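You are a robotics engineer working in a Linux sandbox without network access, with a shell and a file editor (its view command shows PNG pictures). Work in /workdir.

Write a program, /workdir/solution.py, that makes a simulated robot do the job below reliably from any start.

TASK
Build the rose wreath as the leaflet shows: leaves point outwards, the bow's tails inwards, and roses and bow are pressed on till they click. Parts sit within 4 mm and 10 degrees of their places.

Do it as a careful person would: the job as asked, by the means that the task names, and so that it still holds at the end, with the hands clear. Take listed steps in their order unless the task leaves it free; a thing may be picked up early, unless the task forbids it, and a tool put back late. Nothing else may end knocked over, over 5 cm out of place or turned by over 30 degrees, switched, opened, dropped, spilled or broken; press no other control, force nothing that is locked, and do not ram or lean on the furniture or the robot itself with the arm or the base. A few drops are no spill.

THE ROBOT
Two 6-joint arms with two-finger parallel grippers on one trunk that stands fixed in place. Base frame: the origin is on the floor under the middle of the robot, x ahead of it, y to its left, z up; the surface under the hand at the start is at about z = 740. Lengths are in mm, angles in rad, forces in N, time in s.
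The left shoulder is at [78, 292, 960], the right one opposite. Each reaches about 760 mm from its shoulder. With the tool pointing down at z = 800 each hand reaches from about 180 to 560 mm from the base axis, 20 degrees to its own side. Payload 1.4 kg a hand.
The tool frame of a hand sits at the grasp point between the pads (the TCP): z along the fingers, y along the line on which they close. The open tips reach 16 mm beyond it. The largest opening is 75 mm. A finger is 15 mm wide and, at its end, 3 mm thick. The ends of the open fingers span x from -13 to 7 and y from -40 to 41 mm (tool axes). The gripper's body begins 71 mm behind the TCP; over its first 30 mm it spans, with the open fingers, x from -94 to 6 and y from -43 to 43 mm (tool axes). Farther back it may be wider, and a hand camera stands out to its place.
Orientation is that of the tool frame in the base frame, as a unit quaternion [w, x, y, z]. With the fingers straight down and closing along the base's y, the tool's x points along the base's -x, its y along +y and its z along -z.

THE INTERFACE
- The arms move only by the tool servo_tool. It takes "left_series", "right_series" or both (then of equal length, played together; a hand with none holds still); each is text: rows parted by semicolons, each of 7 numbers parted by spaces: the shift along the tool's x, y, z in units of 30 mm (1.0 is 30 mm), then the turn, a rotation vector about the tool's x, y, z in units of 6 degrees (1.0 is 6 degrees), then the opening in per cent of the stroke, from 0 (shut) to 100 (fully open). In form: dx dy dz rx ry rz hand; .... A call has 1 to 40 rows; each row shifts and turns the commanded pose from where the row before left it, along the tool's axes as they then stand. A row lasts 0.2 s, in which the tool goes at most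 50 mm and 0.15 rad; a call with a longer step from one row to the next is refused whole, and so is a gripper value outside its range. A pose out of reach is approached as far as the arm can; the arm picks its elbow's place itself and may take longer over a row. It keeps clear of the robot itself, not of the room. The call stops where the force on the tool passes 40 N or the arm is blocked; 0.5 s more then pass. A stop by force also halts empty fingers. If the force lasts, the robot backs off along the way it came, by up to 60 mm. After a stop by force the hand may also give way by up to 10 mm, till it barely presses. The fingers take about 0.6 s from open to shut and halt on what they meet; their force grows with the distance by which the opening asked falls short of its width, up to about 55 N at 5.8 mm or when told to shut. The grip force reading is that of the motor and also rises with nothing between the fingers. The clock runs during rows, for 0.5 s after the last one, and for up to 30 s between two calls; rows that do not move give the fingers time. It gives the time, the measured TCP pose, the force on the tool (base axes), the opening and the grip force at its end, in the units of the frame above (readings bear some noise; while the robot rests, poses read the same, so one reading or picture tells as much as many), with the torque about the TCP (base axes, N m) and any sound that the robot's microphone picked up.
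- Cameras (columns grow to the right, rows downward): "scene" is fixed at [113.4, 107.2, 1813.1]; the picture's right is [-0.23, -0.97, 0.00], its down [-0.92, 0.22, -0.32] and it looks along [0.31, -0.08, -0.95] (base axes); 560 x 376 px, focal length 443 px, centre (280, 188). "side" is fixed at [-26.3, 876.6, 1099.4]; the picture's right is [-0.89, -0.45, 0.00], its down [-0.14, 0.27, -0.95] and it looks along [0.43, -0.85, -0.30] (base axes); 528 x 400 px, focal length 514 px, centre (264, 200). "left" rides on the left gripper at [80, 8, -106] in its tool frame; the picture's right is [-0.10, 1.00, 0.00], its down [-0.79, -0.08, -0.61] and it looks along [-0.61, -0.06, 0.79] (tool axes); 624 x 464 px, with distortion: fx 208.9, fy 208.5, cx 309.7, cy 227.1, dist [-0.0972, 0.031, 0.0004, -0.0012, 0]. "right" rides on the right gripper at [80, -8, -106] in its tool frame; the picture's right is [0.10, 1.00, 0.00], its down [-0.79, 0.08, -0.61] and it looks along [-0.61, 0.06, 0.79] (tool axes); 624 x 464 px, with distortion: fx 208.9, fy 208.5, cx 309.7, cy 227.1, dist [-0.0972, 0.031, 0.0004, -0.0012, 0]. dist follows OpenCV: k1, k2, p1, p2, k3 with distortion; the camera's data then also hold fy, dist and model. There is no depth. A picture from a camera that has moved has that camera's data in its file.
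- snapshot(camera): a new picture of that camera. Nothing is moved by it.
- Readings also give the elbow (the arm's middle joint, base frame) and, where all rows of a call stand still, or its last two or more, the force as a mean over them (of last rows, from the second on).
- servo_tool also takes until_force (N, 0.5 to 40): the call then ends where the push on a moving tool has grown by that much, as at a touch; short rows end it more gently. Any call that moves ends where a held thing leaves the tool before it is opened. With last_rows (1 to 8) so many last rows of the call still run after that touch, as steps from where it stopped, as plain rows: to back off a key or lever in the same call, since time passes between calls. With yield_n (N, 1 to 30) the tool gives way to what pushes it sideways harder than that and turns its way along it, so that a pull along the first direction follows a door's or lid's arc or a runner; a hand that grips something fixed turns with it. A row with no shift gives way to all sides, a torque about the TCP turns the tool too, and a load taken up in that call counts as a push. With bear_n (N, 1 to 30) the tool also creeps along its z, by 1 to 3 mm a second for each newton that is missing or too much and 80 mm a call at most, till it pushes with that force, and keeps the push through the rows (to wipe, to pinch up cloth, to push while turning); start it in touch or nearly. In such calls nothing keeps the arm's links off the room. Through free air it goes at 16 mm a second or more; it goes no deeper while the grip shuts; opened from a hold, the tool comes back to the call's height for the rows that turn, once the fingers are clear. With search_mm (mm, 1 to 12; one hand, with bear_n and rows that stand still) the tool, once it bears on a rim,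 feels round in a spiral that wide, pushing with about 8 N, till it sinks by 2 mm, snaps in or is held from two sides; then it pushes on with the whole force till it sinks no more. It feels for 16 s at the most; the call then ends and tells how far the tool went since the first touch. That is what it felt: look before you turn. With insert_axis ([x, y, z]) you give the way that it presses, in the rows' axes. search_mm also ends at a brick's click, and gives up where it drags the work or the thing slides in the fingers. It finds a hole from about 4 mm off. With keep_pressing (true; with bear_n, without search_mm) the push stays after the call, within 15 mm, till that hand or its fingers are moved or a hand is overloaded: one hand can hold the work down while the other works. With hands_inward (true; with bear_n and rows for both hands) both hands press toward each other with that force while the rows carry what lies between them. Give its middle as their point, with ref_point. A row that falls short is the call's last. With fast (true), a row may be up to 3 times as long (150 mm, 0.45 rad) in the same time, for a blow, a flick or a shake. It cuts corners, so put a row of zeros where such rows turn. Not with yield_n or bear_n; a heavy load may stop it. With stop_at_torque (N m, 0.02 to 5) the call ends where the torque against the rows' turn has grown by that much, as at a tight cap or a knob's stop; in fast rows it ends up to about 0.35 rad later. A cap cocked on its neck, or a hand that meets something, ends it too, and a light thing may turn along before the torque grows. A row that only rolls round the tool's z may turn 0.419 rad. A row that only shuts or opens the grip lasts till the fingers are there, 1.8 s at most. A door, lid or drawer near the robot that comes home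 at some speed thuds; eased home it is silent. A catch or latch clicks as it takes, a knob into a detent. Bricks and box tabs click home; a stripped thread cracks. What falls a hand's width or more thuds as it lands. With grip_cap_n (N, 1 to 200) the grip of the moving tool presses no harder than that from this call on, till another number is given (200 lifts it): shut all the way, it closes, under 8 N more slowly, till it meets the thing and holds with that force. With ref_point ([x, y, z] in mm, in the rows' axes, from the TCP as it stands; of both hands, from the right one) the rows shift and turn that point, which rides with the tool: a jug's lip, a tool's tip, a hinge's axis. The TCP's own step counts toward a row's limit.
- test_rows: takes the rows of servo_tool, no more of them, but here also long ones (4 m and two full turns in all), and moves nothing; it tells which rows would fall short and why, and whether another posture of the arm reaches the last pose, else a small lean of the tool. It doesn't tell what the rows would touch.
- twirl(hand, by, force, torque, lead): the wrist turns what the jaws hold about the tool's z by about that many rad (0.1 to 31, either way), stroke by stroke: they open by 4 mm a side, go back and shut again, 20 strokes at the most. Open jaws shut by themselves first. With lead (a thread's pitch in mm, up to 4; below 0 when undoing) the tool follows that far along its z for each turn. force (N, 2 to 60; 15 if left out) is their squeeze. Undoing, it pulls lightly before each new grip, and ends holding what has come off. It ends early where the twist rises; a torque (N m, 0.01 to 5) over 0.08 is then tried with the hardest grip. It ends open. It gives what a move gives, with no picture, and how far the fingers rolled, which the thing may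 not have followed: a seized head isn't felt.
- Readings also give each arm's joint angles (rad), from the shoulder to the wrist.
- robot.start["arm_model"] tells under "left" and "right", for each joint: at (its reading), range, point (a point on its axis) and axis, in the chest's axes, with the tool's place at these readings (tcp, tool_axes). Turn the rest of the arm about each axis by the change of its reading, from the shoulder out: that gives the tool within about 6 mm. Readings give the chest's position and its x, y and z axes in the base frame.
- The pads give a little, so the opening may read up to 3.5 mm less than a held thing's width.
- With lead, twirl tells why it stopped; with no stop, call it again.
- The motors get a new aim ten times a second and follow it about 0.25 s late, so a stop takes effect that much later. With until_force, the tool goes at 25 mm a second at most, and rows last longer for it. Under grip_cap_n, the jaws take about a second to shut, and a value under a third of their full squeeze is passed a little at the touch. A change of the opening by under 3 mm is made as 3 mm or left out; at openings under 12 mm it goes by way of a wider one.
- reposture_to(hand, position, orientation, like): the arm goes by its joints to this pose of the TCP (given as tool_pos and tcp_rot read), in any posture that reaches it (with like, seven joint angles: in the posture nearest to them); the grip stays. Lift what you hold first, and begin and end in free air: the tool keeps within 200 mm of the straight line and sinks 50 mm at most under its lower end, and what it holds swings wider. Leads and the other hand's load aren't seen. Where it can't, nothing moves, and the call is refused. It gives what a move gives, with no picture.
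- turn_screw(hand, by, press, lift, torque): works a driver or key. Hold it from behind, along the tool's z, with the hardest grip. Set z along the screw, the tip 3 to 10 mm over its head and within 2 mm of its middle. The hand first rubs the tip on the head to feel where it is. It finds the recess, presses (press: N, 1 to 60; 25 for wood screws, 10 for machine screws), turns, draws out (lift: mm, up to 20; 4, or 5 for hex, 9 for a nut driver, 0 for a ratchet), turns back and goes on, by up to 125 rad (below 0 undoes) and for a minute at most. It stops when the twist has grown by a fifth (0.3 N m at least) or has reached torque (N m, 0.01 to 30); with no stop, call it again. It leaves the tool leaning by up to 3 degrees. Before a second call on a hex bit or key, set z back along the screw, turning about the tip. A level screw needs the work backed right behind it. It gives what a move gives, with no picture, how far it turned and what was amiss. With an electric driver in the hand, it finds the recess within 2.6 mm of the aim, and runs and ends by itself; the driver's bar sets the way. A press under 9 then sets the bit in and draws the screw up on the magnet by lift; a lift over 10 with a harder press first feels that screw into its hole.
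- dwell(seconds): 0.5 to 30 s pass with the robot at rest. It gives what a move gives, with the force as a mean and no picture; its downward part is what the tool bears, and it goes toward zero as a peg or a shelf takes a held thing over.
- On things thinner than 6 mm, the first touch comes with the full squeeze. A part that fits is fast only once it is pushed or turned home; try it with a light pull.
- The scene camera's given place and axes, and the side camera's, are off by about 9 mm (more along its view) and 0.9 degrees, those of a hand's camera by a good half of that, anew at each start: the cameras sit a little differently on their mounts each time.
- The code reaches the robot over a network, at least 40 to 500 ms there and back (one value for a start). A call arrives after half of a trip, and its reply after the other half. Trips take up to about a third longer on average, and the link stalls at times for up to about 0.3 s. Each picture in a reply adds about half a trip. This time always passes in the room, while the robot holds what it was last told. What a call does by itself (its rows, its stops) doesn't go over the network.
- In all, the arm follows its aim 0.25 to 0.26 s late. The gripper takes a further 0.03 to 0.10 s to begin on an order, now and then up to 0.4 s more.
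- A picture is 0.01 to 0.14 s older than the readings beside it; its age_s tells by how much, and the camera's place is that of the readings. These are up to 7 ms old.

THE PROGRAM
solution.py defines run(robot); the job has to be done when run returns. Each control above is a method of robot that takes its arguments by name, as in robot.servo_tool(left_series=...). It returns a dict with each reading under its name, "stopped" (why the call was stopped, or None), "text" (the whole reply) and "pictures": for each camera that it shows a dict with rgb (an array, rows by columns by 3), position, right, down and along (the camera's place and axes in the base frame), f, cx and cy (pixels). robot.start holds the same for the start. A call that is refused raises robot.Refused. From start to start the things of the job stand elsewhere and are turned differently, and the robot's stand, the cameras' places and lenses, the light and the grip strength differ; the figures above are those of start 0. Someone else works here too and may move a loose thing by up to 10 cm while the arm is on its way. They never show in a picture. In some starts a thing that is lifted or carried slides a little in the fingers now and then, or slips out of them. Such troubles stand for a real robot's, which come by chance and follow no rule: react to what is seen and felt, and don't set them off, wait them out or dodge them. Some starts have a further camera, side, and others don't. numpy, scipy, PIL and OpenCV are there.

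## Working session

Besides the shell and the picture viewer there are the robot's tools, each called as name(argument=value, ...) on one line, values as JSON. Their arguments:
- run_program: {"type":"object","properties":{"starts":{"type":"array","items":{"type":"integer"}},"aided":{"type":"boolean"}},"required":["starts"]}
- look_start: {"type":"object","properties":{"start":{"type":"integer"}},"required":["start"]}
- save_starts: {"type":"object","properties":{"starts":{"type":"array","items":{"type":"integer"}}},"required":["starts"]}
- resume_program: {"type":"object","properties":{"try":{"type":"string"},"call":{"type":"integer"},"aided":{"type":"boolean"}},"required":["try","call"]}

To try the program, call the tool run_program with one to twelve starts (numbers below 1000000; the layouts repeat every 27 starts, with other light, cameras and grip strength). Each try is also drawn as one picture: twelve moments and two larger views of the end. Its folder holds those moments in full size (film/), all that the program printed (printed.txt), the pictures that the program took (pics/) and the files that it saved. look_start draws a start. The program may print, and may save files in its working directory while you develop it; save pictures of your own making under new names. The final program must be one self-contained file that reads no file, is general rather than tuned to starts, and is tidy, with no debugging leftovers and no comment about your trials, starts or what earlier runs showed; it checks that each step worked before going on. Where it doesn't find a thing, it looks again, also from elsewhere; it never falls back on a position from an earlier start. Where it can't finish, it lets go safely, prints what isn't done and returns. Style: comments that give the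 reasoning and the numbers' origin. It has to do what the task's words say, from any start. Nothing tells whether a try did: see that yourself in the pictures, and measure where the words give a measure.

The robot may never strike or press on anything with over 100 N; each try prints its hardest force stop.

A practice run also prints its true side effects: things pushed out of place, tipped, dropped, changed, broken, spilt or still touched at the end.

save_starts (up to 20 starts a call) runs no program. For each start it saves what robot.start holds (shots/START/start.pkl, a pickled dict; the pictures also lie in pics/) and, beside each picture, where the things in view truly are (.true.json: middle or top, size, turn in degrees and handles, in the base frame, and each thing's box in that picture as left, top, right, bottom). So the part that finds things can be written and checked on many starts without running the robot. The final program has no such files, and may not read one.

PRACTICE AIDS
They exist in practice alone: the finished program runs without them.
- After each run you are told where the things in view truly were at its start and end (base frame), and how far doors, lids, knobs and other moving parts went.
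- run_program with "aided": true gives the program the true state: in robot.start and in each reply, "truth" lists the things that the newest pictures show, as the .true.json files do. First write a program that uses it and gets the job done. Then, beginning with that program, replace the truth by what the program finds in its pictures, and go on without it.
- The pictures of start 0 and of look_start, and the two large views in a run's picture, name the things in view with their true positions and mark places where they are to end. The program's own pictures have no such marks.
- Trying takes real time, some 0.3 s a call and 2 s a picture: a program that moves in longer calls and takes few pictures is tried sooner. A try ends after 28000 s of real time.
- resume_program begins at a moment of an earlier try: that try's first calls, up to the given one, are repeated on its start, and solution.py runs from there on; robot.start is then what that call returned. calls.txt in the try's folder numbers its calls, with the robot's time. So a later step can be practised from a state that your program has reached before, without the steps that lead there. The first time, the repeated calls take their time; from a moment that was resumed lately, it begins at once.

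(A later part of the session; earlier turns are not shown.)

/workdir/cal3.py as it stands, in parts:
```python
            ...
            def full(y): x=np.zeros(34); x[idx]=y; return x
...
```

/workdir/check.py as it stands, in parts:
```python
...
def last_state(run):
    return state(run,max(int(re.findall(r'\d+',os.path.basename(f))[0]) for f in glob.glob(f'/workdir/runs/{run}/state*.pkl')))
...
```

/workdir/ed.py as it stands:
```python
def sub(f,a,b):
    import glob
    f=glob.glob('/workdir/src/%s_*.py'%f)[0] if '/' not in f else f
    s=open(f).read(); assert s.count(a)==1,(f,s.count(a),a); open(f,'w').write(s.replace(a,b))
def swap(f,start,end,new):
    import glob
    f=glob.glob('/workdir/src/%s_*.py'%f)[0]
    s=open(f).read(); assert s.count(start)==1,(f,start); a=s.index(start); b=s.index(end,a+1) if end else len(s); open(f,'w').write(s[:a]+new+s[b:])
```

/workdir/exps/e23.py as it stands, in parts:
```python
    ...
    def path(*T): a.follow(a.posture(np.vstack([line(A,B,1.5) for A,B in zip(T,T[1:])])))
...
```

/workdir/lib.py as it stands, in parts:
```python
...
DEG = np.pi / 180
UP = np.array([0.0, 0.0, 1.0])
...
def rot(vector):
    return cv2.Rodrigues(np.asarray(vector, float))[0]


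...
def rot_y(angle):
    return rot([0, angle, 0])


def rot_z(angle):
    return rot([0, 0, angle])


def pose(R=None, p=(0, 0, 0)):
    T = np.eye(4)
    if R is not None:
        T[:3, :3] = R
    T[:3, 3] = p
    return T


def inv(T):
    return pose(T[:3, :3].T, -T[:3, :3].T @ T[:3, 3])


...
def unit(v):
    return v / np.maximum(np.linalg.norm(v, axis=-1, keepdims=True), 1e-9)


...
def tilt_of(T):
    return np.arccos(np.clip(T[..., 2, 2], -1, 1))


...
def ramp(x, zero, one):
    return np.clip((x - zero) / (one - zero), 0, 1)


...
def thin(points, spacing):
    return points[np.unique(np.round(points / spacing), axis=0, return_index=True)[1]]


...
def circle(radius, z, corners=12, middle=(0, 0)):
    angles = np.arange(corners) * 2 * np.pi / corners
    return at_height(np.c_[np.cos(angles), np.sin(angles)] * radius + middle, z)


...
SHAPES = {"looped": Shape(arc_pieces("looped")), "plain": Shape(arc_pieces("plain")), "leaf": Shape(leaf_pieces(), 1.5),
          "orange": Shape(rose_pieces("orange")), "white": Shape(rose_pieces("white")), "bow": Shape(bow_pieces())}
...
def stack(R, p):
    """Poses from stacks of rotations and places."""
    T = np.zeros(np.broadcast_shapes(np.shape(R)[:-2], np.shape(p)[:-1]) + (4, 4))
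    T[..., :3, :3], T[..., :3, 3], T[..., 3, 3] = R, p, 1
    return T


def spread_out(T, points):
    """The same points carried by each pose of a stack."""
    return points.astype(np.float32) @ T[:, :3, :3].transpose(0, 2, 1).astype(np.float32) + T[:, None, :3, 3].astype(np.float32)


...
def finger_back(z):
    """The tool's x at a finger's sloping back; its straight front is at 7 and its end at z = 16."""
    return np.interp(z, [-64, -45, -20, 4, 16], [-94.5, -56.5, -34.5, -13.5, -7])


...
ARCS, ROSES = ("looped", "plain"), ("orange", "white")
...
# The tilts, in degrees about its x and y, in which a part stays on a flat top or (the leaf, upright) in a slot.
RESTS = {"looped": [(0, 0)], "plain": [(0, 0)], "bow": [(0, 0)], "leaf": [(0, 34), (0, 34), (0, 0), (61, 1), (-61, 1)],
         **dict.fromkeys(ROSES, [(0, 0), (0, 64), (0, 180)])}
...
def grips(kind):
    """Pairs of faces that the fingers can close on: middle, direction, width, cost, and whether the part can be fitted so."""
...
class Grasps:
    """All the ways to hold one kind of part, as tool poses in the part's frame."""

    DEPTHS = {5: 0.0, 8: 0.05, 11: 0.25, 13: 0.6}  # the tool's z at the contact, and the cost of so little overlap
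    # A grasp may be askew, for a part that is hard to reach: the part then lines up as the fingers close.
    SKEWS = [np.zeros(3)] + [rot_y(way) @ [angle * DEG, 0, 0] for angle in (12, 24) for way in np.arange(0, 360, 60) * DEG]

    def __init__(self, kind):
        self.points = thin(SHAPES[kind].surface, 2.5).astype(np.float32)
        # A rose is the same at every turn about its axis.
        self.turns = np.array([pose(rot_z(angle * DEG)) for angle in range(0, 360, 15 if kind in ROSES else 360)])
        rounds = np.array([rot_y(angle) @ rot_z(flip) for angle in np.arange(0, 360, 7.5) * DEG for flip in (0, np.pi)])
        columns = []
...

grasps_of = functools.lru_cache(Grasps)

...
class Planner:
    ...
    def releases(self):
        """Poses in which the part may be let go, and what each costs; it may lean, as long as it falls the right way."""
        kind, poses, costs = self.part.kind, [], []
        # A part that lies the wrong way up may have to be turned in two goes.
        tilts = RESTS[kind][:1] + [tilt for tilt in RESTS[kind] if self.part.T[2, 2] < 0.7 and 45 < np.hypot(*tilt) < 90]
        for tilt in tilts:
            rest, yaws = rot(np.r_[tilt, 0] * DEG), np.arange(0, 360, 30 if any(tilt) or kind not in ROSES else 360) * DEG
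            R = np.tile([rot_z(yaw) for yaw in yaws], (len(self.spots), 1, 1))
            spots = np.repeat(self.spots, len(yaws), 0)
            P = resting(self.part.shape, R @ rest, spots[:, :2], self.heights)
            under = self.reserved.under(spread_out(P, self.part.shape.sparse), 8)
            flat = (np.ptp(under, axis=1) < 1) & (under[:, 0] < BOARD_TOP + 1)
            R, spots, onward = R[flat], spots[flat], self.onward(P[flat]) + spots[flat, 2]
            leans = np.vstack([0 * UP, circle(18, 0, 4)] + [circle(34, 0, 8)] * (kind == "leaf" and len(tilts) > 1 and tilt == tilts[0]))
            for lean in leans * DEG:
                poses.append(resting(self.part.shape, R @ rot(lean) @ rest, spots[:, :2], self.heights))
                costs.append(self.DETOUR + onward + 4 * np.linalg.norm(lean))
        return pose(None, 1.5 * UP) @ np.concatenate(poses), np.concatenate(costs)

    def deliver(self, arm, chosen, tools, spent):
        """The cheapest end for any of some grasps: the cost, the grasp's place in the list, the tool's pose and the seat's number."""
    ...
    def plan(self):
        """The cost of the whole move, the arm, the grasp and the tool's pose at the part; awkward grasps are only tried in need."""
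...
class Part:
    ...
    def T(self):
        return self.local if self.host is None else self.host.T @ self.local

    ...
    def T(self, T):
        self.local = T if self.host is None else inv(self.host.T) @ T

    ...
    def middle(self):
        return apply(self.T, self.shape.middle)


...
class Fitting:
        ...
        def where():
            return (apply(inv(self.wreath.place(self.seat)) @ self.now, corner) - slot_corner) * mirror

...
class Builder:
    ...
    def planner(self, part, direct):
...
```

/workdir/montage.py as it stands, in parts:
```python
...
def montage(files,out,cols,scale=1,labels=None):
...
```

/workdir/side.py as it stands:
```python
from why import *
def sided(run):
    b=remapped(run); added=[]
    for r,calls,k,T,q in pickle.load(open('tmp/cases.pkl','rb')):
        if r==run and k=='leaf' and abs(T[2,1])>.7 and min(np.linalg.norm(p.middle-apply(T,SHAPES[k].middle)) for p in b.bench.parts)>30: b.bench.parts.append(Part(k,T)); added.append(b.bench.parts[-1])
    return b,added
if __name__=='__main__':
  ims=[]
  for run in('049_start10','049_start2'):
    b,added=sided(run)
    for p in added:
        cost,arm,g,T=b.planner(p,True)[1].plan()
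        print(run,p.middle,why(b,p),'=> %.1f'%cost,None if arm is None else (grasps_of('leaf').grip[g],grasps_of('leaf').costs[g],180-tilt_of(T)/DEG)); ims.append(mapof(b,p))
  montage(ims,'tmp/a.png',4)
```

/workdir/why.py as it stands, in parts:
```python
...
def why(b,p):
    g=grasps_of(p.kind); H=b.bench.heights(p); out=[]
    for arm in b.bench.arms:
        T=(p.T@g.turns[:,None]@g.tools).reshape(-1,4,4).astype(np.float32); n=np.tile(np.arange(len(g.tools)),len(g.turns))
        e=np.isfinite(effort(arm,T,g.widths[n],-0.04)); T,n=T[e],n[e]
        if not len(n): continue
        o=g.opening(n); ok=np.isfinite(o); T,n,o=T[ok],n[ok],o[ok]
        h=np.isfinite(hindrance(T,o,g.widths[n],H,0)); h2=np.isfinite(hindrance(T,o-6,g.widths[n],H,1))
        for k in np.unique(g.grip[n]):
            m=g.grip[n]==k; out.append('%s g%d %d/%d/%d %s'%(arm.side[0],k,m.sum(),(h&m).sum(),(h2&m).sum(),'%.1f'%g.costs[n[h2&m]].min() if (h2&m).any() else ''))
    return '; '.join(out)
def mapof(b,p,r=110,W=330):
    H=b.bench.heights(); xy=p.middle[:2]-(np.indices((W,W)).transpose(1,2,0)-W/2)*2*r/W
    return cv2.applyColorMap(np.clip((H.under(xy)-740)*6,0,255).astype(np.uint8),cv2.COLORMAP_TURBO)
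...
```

```bash
cd /workdir; for s in 2 4 6 7 10 21; do echo == $s; grep -E "missing|PART|push|SETB|!!|Error|close" runs/050_start$s/log.txt | cut -c1-130; done
```

```text
== 2
  39 missing []
  43 PART leaf [536.  -81.8 749.8] tilt 62 yaw -18 plan 11.6 2.25
  43   push 1.4 right [541.  -91.8 756.5] [-35.5  61.5   0. ] [ 0.1  0.1 -1. ]
  63 PART leaf [526.3 -40.6 755.5] tilt 172 yaw 37 plan inf None
  63   push 1.0 right [521.3 -45.6 756.5] [-33.7 -28.3   0. ] [ 0.1  0.1 -1. ]
  76 PART leaf [516.9 -54.6 755.2] tilt 167 yaw 31 plan inf None
  76   push 0.9 right [486.9 -79.6 755.8] [33.7 28.3  0. ] [ 0.1  0.1 -1. ]
  96 PART leaf [520.3 -50.7 755.2] tilt 167 yaw 24 plan 20.4 6.25
== 4
  45   find white [ 490. -225.] heat 0.32 quality 0.67 close [(0.67, 'w', 2), (0.32, 'w', 154), (0.38, 'w', 42), (0.36, 'w', 73), 
  45 missing []
  50 PART plain [653.5 366.2 764. ] tilt 30 yaw 15 plan inf None
  50   push 9.4 left [683.5 356.2 760.1] [-70.5  25.7   0. ] [ 0.5  0.1 -0.9]
  74 PART plain [644.3 366.6 765.7] tilt 0 yaw 14 plan 3.0 1.5666666666666667
  79 PART leaf [ 596.8 -126.7  742.7] tilt 33 yaw 116 plan 3.8 0.6
  83 PART leaf [ 733.3 -131.6  740.8] tilt 34 yaw -40 plan inf None
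  83   push 16.1 right [ 748.3 -161.6  750.5] [-54.4  45.6   0. ] [ 0.6  0.5 -0.6]
 111 PART leaf [ 722.7 -118.6  749.5] tilt 61 yaw -27 plan inf None
 111   push 10.3 right [ 727.7 -103.6  748.1] [-70.5 -25.7   0. ] [ 0.8 -0.2 -0.6]
 137 SETBACK the leaf is not where it was
 141 PART leaf [ 682.8 -145.7  754.9] tilt 167 yaw -84 plan inf None
== 6
  45   find white [ 520. -250.] heat 0.08 quality 0.63 close [(0.62, 'w', 2), (0.34, 'w', 156), (0.38, 'w', 69), (0.27, 'w', 131),
  51   find leaf [675. -30.] heat 0.08 quality 0.69 close [(0.62, 'l', 38), (0.32, 'l', 162), (0.32, 'l', 56), (0.36, 'l', 170), (
  51 missing []
  55 PART leaf [491.8 -25.5 740.4] tilt 33 yaw 12 plan inf None
  55   push 1.6 right [526.8 -25.5 745.6] [-70.5  25.7   0. ] [ 0.1  0.1 -1. ]
  67 PART leaf [443.5   3.7 741.3] tilt 33 yaw -9 plan 8.6 2.1
  67   push 0.6 left [473.5  -6.3 748. ] [-41.3  15.    0. ] [ 0.4 -0.3 -0.9]
  85 PART leaf [425.7  10.8 741.7] tilt 33 yaw -8 plan 4.1 0.6
  90 PART leaf [671.7 -28.9 742.3] tilt 34 yaw 37 plan 15.0 2.1
  90   push 7.1 right [711.7 -23.9 748.8] [-71.   0.   0.] [ 0.8 -0.1 -0.6]
 112 PART leaf [636.7 -22.5 741. ] tilt 33 yaw 26 plan 12.5 0.6
== 7
  39 missing []
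  45 PART leaf [ 644.8 -110.5  741.7] tilt 33 yaw -37 plan 11.2 2.25
  45   push 6.5 right [639.8 -80.5 743.5] [  8.3 -47.3   0. ] [ 0.5  0.1 -0.9]
  67 PART leaf [ 655.1 -152.4  741.6] tilt 33 yaw -33 plan inf None
  67   push 8.4 right [ 640.1 -122.4  743.5] [ 37.5 -65.    0. ] [ 0.5  0.1 -0.9]
  84 PART leaf [ 677.8 -206.3  742.2] tilt 34 yaw -35 plan 10.4 0.6
  88 PART leaf [ 640.6 -196.2  741.2] tilt 33 yaw -72 plan inf None
  88   push 10.9 right [ 635.6 -161.2  751.3] [  7.6 -43.3   0. ] [ 0.4 -0.3 -0.9]
 102 PART leaf [ 641.  -224.   740.7] tilt 32 yaw -69 plan inf None
 102   push 8.7 right [ 641.  -179.   746.4] [ 15.1 -85.7   0. ] [ 0.3  0.  -0.9]
 124 PART leaf [ 646.5 -278.1  742.3] tilt 33 yaw -79 plan inf None
 124   push 10.6 right [ 656.5 -308.1  752.3] [-8.3 47.3  0. ] [ 0.5  0.  -0.9]
 139 PART leaf [ 644.5 -263.1  741.1] tilt 33 yaw -81 plan inf None
== 10
  45   find white [380. -80.] heat 0.11 quality 0.69 close [(0.68, 'w', 0), (0.38, 'w', 149), (0.5, 'w', 44), (0.36, 'w', 168), (0
  51   find white [485. -70.] heat 0.11 quality 0.75 close [(0.75, 'w', 1), (0.39, 'w', 160), (0.4, 'w', 65), (0.44, 'w', 103), (0
  59   find leaf [ 580. -125.] heat 0.11 quality 0.82 close [(0.82, 'l', 33), (0.33, 'l', 169), (0.3, 'l', 43), (0.34, 'l', 73), (
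  65   find white [ 575. -285.] heat 0.11 quality 0.72 close [(0.72, 'w', 1), (0.41, 'w', 170), (0.38, 'w', 74), (0.36, 'w', 121),
  73   find leaf [ 215. -255.] heat 0.11 quality 0.60 close [(0.5, 'l', 62), (0.25, 'l', 71), (0.3, 'l', 73), (0.25, 'l', 114), (0
  73 missing []
  78 PART leaf [ 215.4 -173.5  750.2] tilt 62 yaw -9 plan 16.5 4.0
  78   push 2.4 right [ 210.4 -198.5  757.4] [ 7.6 43.3  0. ] [-0.3  0.3 -0.9]
  95 PART leaf [ 221.  -152.7  745.6] tilt 35 yaw -18 plan inf None
  95   push 4.1 right [ 226.  -127.7  756.2] [  8.3 -47.3   0. ] [-0. -0. -1.]
 109 PART leaf [ 214.5 -173.4  742.2] tilt 33 yaw -42 plan inf None
 109   push 4.4 right [ 209.5 -213.4  743.4] [ 8.3 47.3  0. ] [-0.2 -0.1 -1. ]
 122 PART leaf [ 222.1 -142.9  742.5] tilt 33 yaw -87 plan inf None
 126 PART leaf [ 573.5 -128.8  742.1] tilt 34 yaw -54 plan 3.7 2.25
 126   push 1.4 right [ 608.5 -148.8  748.6] [-36.8  30.9   0. ] [ 0.5  0.2 -0.9]
 140 PART leaf [ 555.7 -107.7  741.7] tilt 34 yaw -38 plan 1.7 0.25
 152   !! ["right hand out of reach, approached as far as the arm can: row 10 (row 10: the arm would meet the robot's body; short 
 153 PART leaf [ 223.5 -262.3  749.7] tilt 62 yaw 63 plan 13.5 2.0
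 153   push 3.0 right [ 213.5 -287.3  763.4] [12.3 69.9  0. ] [-0.2 -0.  -1. ]
 180   find leaf [ 215. -255.] heat 0.04 quality 0.52 close [(0.2, 'l', 43), (0.11, 'l', 142), (0.24, 'l', 66), (0.13, 'l', 147), 
 180 SETBACK the leaf is not where it was
 184 PART white [ 567.8 -282.4  757. ] tilt 1 yaw 156 plan 0.1 0.0
== 21
  47   find leaf [ 540. -280.] heat 0.10 quality 0.91 close [(0.81, 'l', 62), (0.29, 'l', 25), (0.4, 'l', 109), (0.52, 'l', 137), 
  47 missing []
  51 PART leaf [ 542.4 -267.1  747.8] tilt 61 yaw 27 plan 10.8 2.0
  51   push 0.6 right [ 547.4 -252.1  757.1] [ -8.3 -47.3   0. ] [ 0.2  0.  -1. ]
  67 PART leaf [ 537.7 -303.4  753.1] tilt 168 yaw -31 plan 17.7 2.6
  67   push 1.2 right [ 532.7 -298.4  748.7] [-33.7  28.3   0. ] [-0.   0.4 -0.9]
  81 PART leaf [ 518.4 -292.   754.9] tilt 166 yaw -36 plan 16.5 2.25
  81   push 1.1 right [ 488.4 -287.   750.9] [41.3 15.   0. ] [ 0.2  0.  -1. ]
  94 PART leaf [ 524.  -289.   755.8] tilt 166 yaw -60 plan 17.7 2.6
```

```bash
cd /workdir && export OMP_NUM_THREADS=1 && cat > t_.py <<'EOF'
from why import *
ims=[]
for s,xy in ((7,[644,-263]),(7,[677,-206]),(10,[222,-143]),(4,[682,-145]),(2,[520,-50]),(21,[524,-289]),(6,[636,-22]),(4,[644,366])):
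    b=last_state('050_start%d'%s); p=min(b.bench.parts,key=lambda p:np.linalg.norm(p.middle[:2]-xy))
    print(s,p.middle,'up',p.T[2,:3],why(b,p)); ims.append(mapof(b,p))
montage(ims,'tmp/a.png',4)
EOF
python3 t_.py; sed -n '/^ 14[0-9]/,/^ 153/p' runs/050_start10/log.txt | cut -c1-330
```

```text
7 [ 644.5  -263.07  741.15] up [-0.54  0.01  0.84] r g0 158/0/0 ; r g1 64/0/0 ; r g3 105/0/0 
7 [ 677.81 -206.27  742.19] up [-0.56  0.04  0.83] r g0 138/6/15 0.1; r g1 105/6/13 2.1; r g3 164/0/2 6.6; r g4 6/0/0 
10 [ 222.13 -142.85  742.54] up [-0.55 -0.01  0.84] l g0 390/0/0 ; l g1 61/0/0 ; l g2 4/0/0 ; l g3 162/0/0 ; l g4 108/0/0 ; r g0 1027/0/0 ; r g1 303/0/0 ; r g2 16/0/0 ; r g3 124/0/0 ; r g4 38/0/0 
4 [ 682.76 -145.7   754.91] up [ 0.23 -0.02 -0.97] r g1 20/3/4 5.8; r g2 94/42/47 2.0
2 [520.33 -50.68 755.2 ] up [ 0.23 -0.   -0.97] l g0 68/0/0 ; l g1 282/97/132 1.6; l g2 269/159/200 2.0; r g0 76/0/0 ; r g1 289/168/209 1.6; r g2 1040/601/705 2.0
21 [ 523.96 -289.02  755.8 ] up [ 0.23  0.   -0.97] r g0 213/0/4 0.6; r g1 663/355/419 1.6; r g2 432/328/375 2.0; r g3 1/0/0 
6 [636.65 -22.47 741.01] up [-0.55 -0.03  0.83] l g0 28/0/0 ; l g1 22/0/1 4.1; l g4 132/0/2 4.6; r g0 138/9/14 0.2; r g1 61/2/6 2.1; r g3 83/0/1 4.6; r g4 64/0/2 4.6
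4 [644.3  366.59 765.71] up [ 0. -0.  1.] l g0 93/0/1 4.6; l g1 82/0/2 5.1; l g2 129/10/20 2.5; l g3 122/3/11 3.2; l g4 197/11/39 1.0
 140 PART leaf [ 555.7 -107.7  741.7] tilt 34 yaw -38 plan 1.7 0.25
 152   !! ["right hand out of reach, approached as far as the arm can: row 10 (row 10: the arm would meet the robot's body; short by 3.0 mm and 0.052 rad)"]
 153 PART leaf [ 223.5 -262.3  749.7] tilt 62 yaw 63 plan 13.5 2.0
```

View /workdir/tmp/a.png

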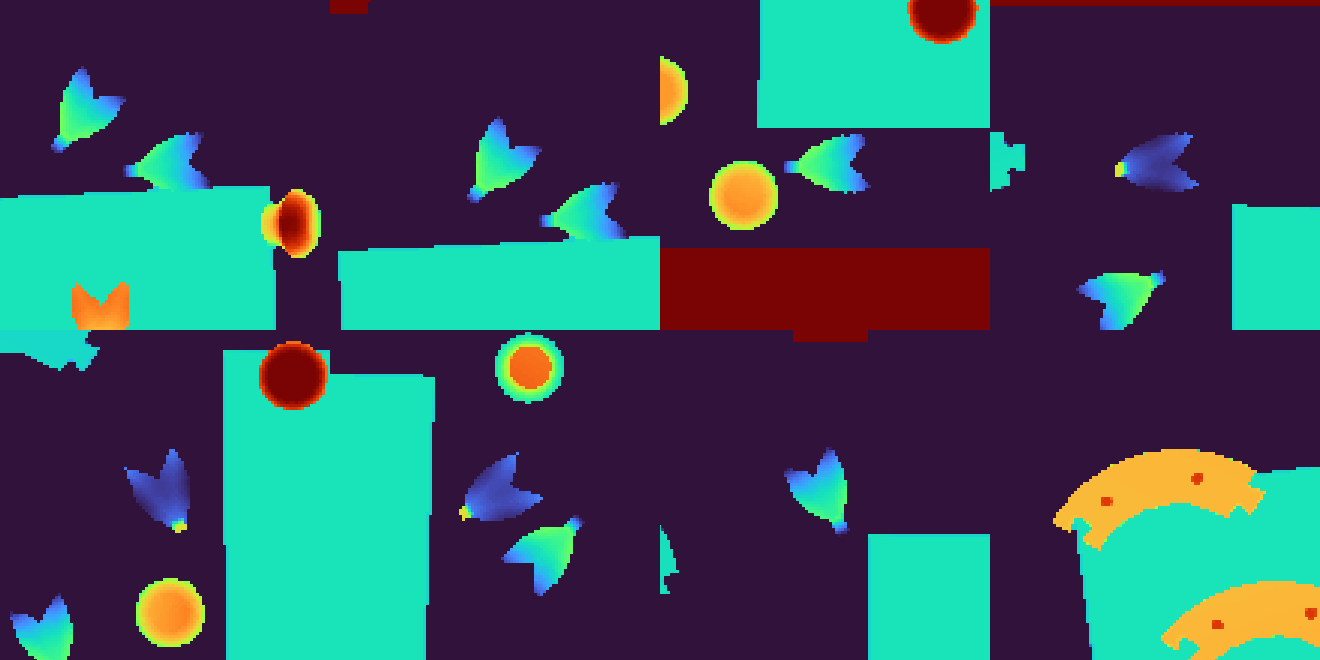

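```bash
cd /workdir && export OMP_NUM_THREADS=1 && cat > tmp/e.py <<'EOF'
from ed import *
swap('g','    # A grasp may be askew','grasps_of = ','''    # For a part that is hard to reach, a grasp may be askew, or to one side so that one finger passes it closely.
    # The part then lines up as the fingers close.  The numbers are a turn in degrees and a shift along the tool's y.
    SKEWS = [(0 * UP, 0)] + [(rot_y(way) @ [angle, 0, 0], 0) for angle in (12, 24) for way in np.arange(0, 360, 60) * DEG] + \\
            [(np.array([angle, 0, 0]), aside) for angle in (-24, -12, 0, 12, 24) for aside in (-4, 4)]

    def __init__(self, kind):
        self.points = thin(SHAPES[kind].surface, 2.5 if kind != "leaf" else 1.5).astype(np.float32)
        # A rose is the same at every turn about its axis.
        self.turns = np.array([pose(rot_z(angle * DEG)) for angle in range(0, 360, 15 if kind in ROSES else 360)])
        rounds = np.array([rot_y(angle) @ rot_z(flip) for angle in np.arange(0, 360, 7.5) * DEG for flip in (0, np.pi)])
        columns = []
        for grip, (middle, way, width, cost, fits) in enumerate(grips(kind)):
            frame = Rotation.align_vectors([way], [[0, 1, 0]])[0].as_matrix()
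            for depth, shallow in self.DEPTHS.items():
                straight = stack(frame @ rounds, middle) @ pose(None, [0, 0, -depth])
                for skew, aside in self.SKEWS[:1 if cost > 2 else 13 if kind in ROSES else None]:
                    angle = np.linalg.norm(skew)
                    turns = frame @ rounds @ rot(skew * DEG) if aside else frame @ rot(skew * DEG) @ rounds
                    tools = stack(turns, middle) @ pose(None, [0, aside, -depth])
                    numbers = width, cost + shallow + angle / 6 + 0.3 * abs(aside), fits and angle < 15, grip, aside
                    columns.append((tools.astype(np.float32), straight.astype(np.float32), *(np.full(len(rounds), x) for x in numbers)))
        self.tools, self.held, self.widths, self.costs, self.fits, self.grip, self.aside = (np.concatenate(column) for column in zip(*columns))
        # From above, a rose's petals hide its socket from the hand's camera, and so its tilt.
        self.blind = (kind in ROSES) * 0.7 * ramp(unit(spread_out(self.held, np.array([[80, 0, -106]]))[:, 0])[:, 2], 0.75, 0.95)
        self.needs, self.skewed = np.full(len(self.tools), -1.0), (self.tools != self.held).any((1, 2))

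    def spans(self, tools, beside):
        """How far the part reaches towards either finger; endless if it meets the body."""
        local = (self.points - tools[:, None, :3, 3]) @ tools[:, :3, :3]
        x, y, z = np.moveaxis(local, -1, 0)
        between_fingers = (z < 16 + beside) & (x < 7 + beside) & (x > finger_back(z) - beside)
        return np.where(z.min(1) < -55, np.inf, [np.where(between_fingers, side * y, -75).max(1) for side in (-1, 1)])

    def opening(self, chosen):
        """The opening that each grasp needs; endless where the fingers would close on something else, or slip over an edge."""
        unknown = np.unique(chosen[self.needs[chosen] < 0])
        for some in np.array_split(unknown, len(unknown) // 200 + 1):
            wide = 2 * self.spans(self.tools[some], 3.0).max(0)
            sound = (2 * self.spans(self.held[some], 0.5).max(0) < self.widths[some] + 4) & (wide < 67)
            sound &= ~self.skewed[some] | (self.spans(self.tools[some], -2.0).sum(0) > 0.88 * self.widths[some] - 2.5)
            self.needs[some] = np.where(sound, np.minimum(wide + 14 - 2 * np.abs(self.aside[some]), 75), np.inf)
        return self.needs[chosen]


''')
sub('fa','"leaf": [(0, 34), (0, 34), (0, 0), (61, 1), (-61, 1)]','"leaf": [(0, 34), (0, 34), (0, 0), (61, 1), (-61, 1), (0, -167)]')
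sub('g','''            leans = np.vstack([0 * UP, circle(18, 0, 4)] + [circle(34, 0, 8)] * (kind == "leaf" and len(tilts) > 1 and tilt == tilts[0]))
''','''            leans = np.vstack([0 * UP, circle(18, 0, 4)])
            if kind == "leaf" and len(tilts) > 1 and tilt == tilts[0]:  # it only topples over its tips from 68 degrees on
                leans = np.vstack([leans, circle(34, 0, 8), [0, 50, 0]])
''')
EOF
python3 -c "import sys; sys.path.insert(0,'.'); exec(open('tmp/e.py').read())" && python3 build.py exps/dev.py exps/x.py && sed -i 's/h2=np.isfinite(hindrance(T,o-6,g.widths\[n\],H,1))/h2=np.isfinite(hindrance(T,o,g.widths[n],H,1.1))/' why.py && cat > hard.py <<'EOF'
from side import *
def cases():
    for run,xys in (('048_start5',[[586,-241]]),('049_start6',[[492,-25],[671,-28]]),('049_start7',[[637,-190],[644,-111]]),('049_start4',[[654,365],[734,-132]]),('049_start10',[[215,-173],[223,-261],[573,-129]]),('049_start2',[[536,-80]]),
            ('050_start7',[[644,-263]]),('050_start10',[[222,-143]]),('050_start4',[[682,-145]]),('050_start2',[[520,-50]]),('050_start21',[[524,-289]])):
        b=sided(run)[0] if run<'050' else last_state(run)
        for xy in xys: yield run,b,min(b.bench.parts,key=lambda p:np.linalg.norm(p.middle[:2]-xy))
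if __name__=='__main__':
  for run,b,p in cases():
    pl=b.planner(p,True)[1]; t=time.time(); cost,arm,g,T=pl.plan(); G=pl.grasps; more=''
    if arm:
        c,_,U,seat=pl.deliver(arm,np.array([g]),G.held[[g]],np.zeros(1)); more='g%d/%.1f lean %.0f -> %s up %s'%(G.grip[g],G.costs[g],180-tilt_of(T)/DEG,seat,(U@inv(G.held[g].astype(float)))[2,:3])
    print(run[4:],p.middle.round(),'T%.0f'%(tilt_of(p.T)/DEG),'%.1f (%.1fs)'%(cost,time.time()-t),more or why(b,p))
EOF
python3 hard.py
```

```text
start5 [ 586. -241.  742.] T33 inf (0.3s) r g0 790/0/0 ; r g1 327/0/0 ; r g3 280/0/0 
start6 [492. -25. 742.] T34 9.4 (0.4s) g1/2.1 lean 41 -> None up [-0.56  0.    0.83]
start6 [671. -29. 741.] T33 16.8 (0.2s) g1/4.1 lean 42 -> None up [-0.56  0.    0.83]
start7 [ 638. -190.  742.] T33 inf (0.1s) r g0 327/0/0 ; r g1 223/0/0 ; r g3 262/0/0 
start7 [ 645. -111.  741.] T34 11.4 (0.2s) g0/2.6 lean 42 -> None up [-0.56  0.    0.83]
start4 [655. 365. 764.] T29 15.3 (0.2s) g4/6.8 lean 32 -> None up [-0. -0.  1.]
start4 [ 735. -133.  741.] T37 inf (0.1s) r g0 16/0/0 ; r g1 19/0/0 ; r g3 293/0/0 
start10 [ 215. -173.  750.] T61 16.4 (0.8s) g4/4.0 lean 39 -> None up [-0.01  0.87  0.48]
start10 [ 223. -262.  750.] T62 13.2 (0.9s) g3/2.0 lean 18 -> None up [-0.01 -0.87  0.48]
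start10 [ 575. -128.  741.] T33 5.1 (0.2s) g0/2.2 lean 3 -> 1 up [0. 0. 1.]
start2 [536. -81. 750.] T62 11.4 (0.6s) g3/2.2 lean 49 -> None up [-0.53 -0.31  0.79]
start7 [ 644. -263.  741.] T33 inf (0.1s) r g0 273/0/0 ; r g1 123/0/0 ; r g3 212/0/0 
start10 [ 222. -143.  743.] T33 inf (0.3s) l g0 648/0/0 ; l g1 107/0/0 ; l g2 12/0/0 ; l g3 337/0/0 ; l g4 220/0/0 ; r g0 1563/0/0 ; r g1 533/0/0 ; r g2 40/0/0 ; r g3 260/0/0 ; r g4 137/0/0 
start4 [ 683. -146.  755.] T167 inf (0.3s) r g1 68/10/19 5.8; r g2 165/72/89 2.0; r g3 1/0/0 
start2 [520. -51. 755.] T167 20.4 (0.7s) g2/6.2 lean 56 -> None up [-0.01 -0.98  0.19]
start21 [ 524. -289.  756.] T166 17.5 (0.5s) g2/3.2 lean 54 -> None up [-0.01  0.98  0.19]
```

```bash
cd /workdir && wc -l src/* && cat exps/x.py && cat build.py && cat src/a_base.py
```

```text
   192 src/a_base.py
   195 src/b_arm.py
   330 src/c_vision.py
   141 src/d_shapes.py
   128 src/e_calib.py
   107 src/f_space.py
   219 src/fa_find.py
   275 src/g_grasps.py
   258 src/h_bench.py
   142 src/i_wreath.py
   206 src/j_fitting.py
   299 src/k_build.py
  2492 total
def build(self):
    self.wreath.choose_site(); checkpoint(self)
    for part in list(self.bench.parts):
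        if part.kind not in ('leaf','plain','looped') or slotted(part.shape,part.T): continue
        for _ in range(4):
            try:
                planner=self.planner(part,True)[1]; cost,arm,grasp,T=planner.plan()
                if _==0 and arm and grasps_of(part.kind).costs[grasp]<2: break
                self.bench.inspect(part); planner=self.planner(part,True)[1]; cost,arm,grasp,T=planner.plan()
                say('PART',part.kind,part.middle,'tilt %.0f yaw %.0f'%(tilt_of(part.T)/DEG,heading_of(part.T)/DEG),'plan %.1f'%cost,arm and grasps_of(part.kind).costs[grasp])
                if _==3 or arm and grasps_of(part.kind).costs[grasp]<2: break
                outlook,*push=planner.push()
                say("  push %.1f" % outlook, *([push[0].side, apply(push[1], [0, 0, 16]), push[2], push[1][:3, 2]] if push[0] else []))
                if not push[0]: break
                self.push(part,*push)
            except Trouble as t:
                say('SETBACK',t)
                if part not in self.bench.parts: part=self.bench.parts[-1]
Builder.build=build; STOP=lambda b:True
import glob,sys
src=''
for f in sorted(glob.glob('/workdir/src/*.py')): src+=open(f).read().rstrip('\n')+'\n\n\n'
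for f in sys.argv[1:]: src+=open(f).read().rstrip('\n')+'\n\n\n'
open('/workdir/solution.py','w').write(src.rstrip('\n')+'\n')
compile(src,'solution.py','exec')
lib=''.join(open(f).read()+'\n\n' for f in sorted(glob.glob('/workdir/src/*.py')))
open('/workdir/lib.py','w').write(lib)
import contextlib
import copy
import functools
import itertools
import re

import cv2
import numpy as np
from scipy.linalg import block_diag
from scipy.spatial.transform import Rotation

def say(*a): pass  #DEV
def mark(*a, **k): pass  #DEV
def note(*a): pass  #DEV
def checkpoint(*a): pass  #DEV
# Lengths are in mm and angles in rad; a pose is a 4x4 matrix.
DEG = np.pi / 180
UP = np.array([0.0, 0.0, 1.0])
TABLE, BOARD_TOP = 740.0, 754.0
TOOL_DOWN = np.diag([-1.0, 1.0, -1.0])  # fingers straight down, closing along the base's y


# ---------------------------------------------------------------- geometry

def rot(vector):
    return cv2.Rodrigues(np.asarray(vector, float))[0]


def rotvec(R):
    return Rotation.from_matrix(R).as_rotvec()


def rot_x(angle):
    return rot([angle, 0, 0])


def rot_y(angle):
    return rot([0, angle, 0])


def rot_z(angle):
    return rot([0, 0, angle])


def pose(R=None, p=(0, 0, 0)):
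    T = np.eye(4)
    if R is not None:
        T[:3, :3] = R
    T[:3, 3] = p
    return T


def inv(T):
    return pose(T[:3, :3].T, -T[:3, :3].T @ T[:3, 3])


def apply(T, points):
    return np.asarray(points, float) @ T[:3, :3].T + T[:3, 3]


def shifted(T, offset):
    return pose(T[:3, :3], T[:3, 3] + offset)


def unit(v):
    return v / np.maximum(np.linalg.norm(v, axis=-1, keepdims=True), 1e-9)


def wrap(angle):
    return (angle + np.pi) % (2 * np.pi) - np.pi


def gap(A, B):
    """Distance and angle between two poses."""
    return np.linalg.norm(A[:3, 3] - B[:3, 3]), np.linalg.norm(rotvec(A[:3, :3].T @ B[:3, :3]))


def nudge(T, move, pivot):
    """Turn a pose about a pivot by move[3:], then shift it by move[:3]."""
    R = rot(move[3:])
    return pose(R, pivot - R @ pivot + move[:3]) @ T


def twist(A, B, pivot):
    """The move that nudges A into B."""
    D = B @ inv(A)
    return np.r_[apply(D, pivot) - pivot, rotvec(D[:3, :3])]


def screws(axes, points, pivot):
    """The moves at a pivot that unit turns about some axes make, as columns."""
    return np.vstack([np.cross(axes, pivot - points).T, np.transpose(axes)])


def freedoms(T, pivot):
    """The moves at a pivot that unit shifts along, and unit turns about, a frame's own axes make."""
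    return np.hstack([np.vstack([T[:3, :3], np.zeros((3, 3))]), screws(T[:3, :3].T, T[:3, 3], pivot)])


def small(move):
    return pose(rot(move[3:]), move[:3])


def heading_of(T):
    return np.arctan2(T[1, 0], T[0, 0])


def tilt_of(T):
    return np.arccos(np.clip(T[..., 2, 2], -1, 1))


def between(A, B, share):
    turn = rot(rotvec(B[:3, :3] @ A[:3, :3].T) * share)
    return pose(turn @ A[:3, :3], A[:3, 3] + share * (B[:3, 3] - A[:3, 3]))


def line(A, B, step):
    """Poses from A (left out) to B, at most a step and 0.12 rad apart."""
    distance, angle = gap(A, B)
    count = int(max(distance / step, angle / 0.12)) + 1
    return np.array([between(A, B, (i + 1) / count) for i in range(count)])


class Kinematics:
    """One arm: a yaw joint, three parallel pitch joints, a sideways wrist joint and a roll."""

    JOINTS = [0, 1, 3, 4, 5, 6]  # the third of the seven readings is always zero
    SQUARE = np.array([0, 0, 1, 1, 1, 0]) * np.pi / 2  # arm straight ahead, tool straight down

    def __init__(self, model, chest):
        self.at = np.array(model["at"])[self.JOINTS]
        self.points = np.array(model["point"])[self.JOINTS] + chest
        self.axes = unit(np.array(model["axis"])[self.JOINTS])
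        self.tool = pose(Rotation.from_matrix(np.array(model["tool_axes"]).T).as_matrix(), np.array(model["tcp"]) + chest)
        self.low, self.high = np.array(model["range"])[self.JOINTS].T
        # Restate the arm in its square posture, in which the inverse has a closed form.
        tool, self.points, axes = self.chain(self.SQUARE)
        self.at, self.axes, self.tool = self.SQUARE, np.round(axes), pose(TOOL_DOWN, tool[:3, 3])
        self.signs = self.axes.sum(1)
        self.foot = self.points[0, :2]
        wrist = np.array([self.points[5, 0], self.foot[1], self.points[4, 2]])
        self.wrist_in_tool = apply(inv(self.tool), wrist)
        plane = np.c_[self.points[1:4, 0] - self.foot[0], self.points[1:4, 2]]
        self.shoulder = plane[0]
        self.links = np.array([plane[1] - plane[0], plane[2] - plane[1], [wrist[0] - self.foot[0], wrist[2]] - plane[2]])

    def chain(self, q):
        """The tool's pose, and a point on and the direction of each joint's axis."""
        T, points, axes = np.eye(4), [], []
        for point, axis, angle in zip(self.points, self.axes, q - self.at):
            points.append(apply(T, point))
            axes.append(T[:3, :3] @ axis)
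            R = rot(axis * angle)
            T = T @ pose(R, point - R @ point)
        return T @ self.tool, np.array(points), np.array(axes)

    def forward(self, q):
        return self.chain(q)[0]

    def jacobian(self, q):
        T, points, axes = self.chain(q)
        return screws(axes, points, T[:3, 3])

    def inverse(self, T):
        """Joint angles for one pose or a stack of them; where it is too short, the arm is stretched out."""
        R, p = T[..., :3, :3], T[..., :3, 3]
        wrist = p + R @ self.wrist_in_tool
        dx, dy = wrist[..., 0] - self.foot[0], wrist[..., 1] - self.foot[1]
        azimuth = np.arctan2(dy, dx)
        c, s = np.cos(azimuth)[..., None], np.sin(azimuth)[..., None]
        M = R @ TOOL_DOWN
        row_x, row_y, row_z = c * M[..., 0, :] + s * M[..., 1, :], c * M[..., 1, :] - s * M[..., 0, :], M[..., 2, :]
        lean = -np.arcsin(np.clip(row_y[..., 2], -1, 1))
        pitch = np.arctan2(row_x[..., 2], row_z[..., 2])
        roll = np.arctan2(row_y[..., 0], row_y[..., 1])
        lengths = np.linalg.norm(self.links, axis=1)
        rests = np.arctan2(self.links[:, 0], self.links[:, 1])
        out = np.hypot(dx, dy) - lengths[2] * np.sin(rests[2] + pitch) - self.shoulder[0]
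        up = wrist[..., 2] - lengths[2] * np.cos(rests[2] + pitch) - self.shoulder[1]
        bend = np.arccos(np.clip((out ** 2 + up ** 2 - lengths[0] ** 2 - lengths[1] ** 2) / (2 * lengths[0] * lengths[1]), -1, 1))
        upper = np.arctan2(out, up) - np.arctan2(lengths[1] * np.sin(bend), lengths[0] + lengths[1] * np.cos(bend))
        first, second = upper - rests[0], bend - rests[1] + rests[0]
        return np.stack([azimuth, first, second, pitch - first - second, lean, roll], -1) * self.signs + self.at

    def margin(self, q):
        """How far the joints are from their stops, and the elbow from 0.3 rad short of stretched out; at -0.1 either is used up."""
        stretched = self.at[2] - np.arctan2(*self.links[1]) + np.arctan2(*self.links[0])
        stops = np.minimum(q - self.low, self.high - q).min(-1)
        return np.minimum(np.minimum(stops, 4 * stops - 0.18), (q[..., 2] - stretched - 0.3) / 2)

    def reaches(self, q):
        return self.margin(q).min() > -0.11
```

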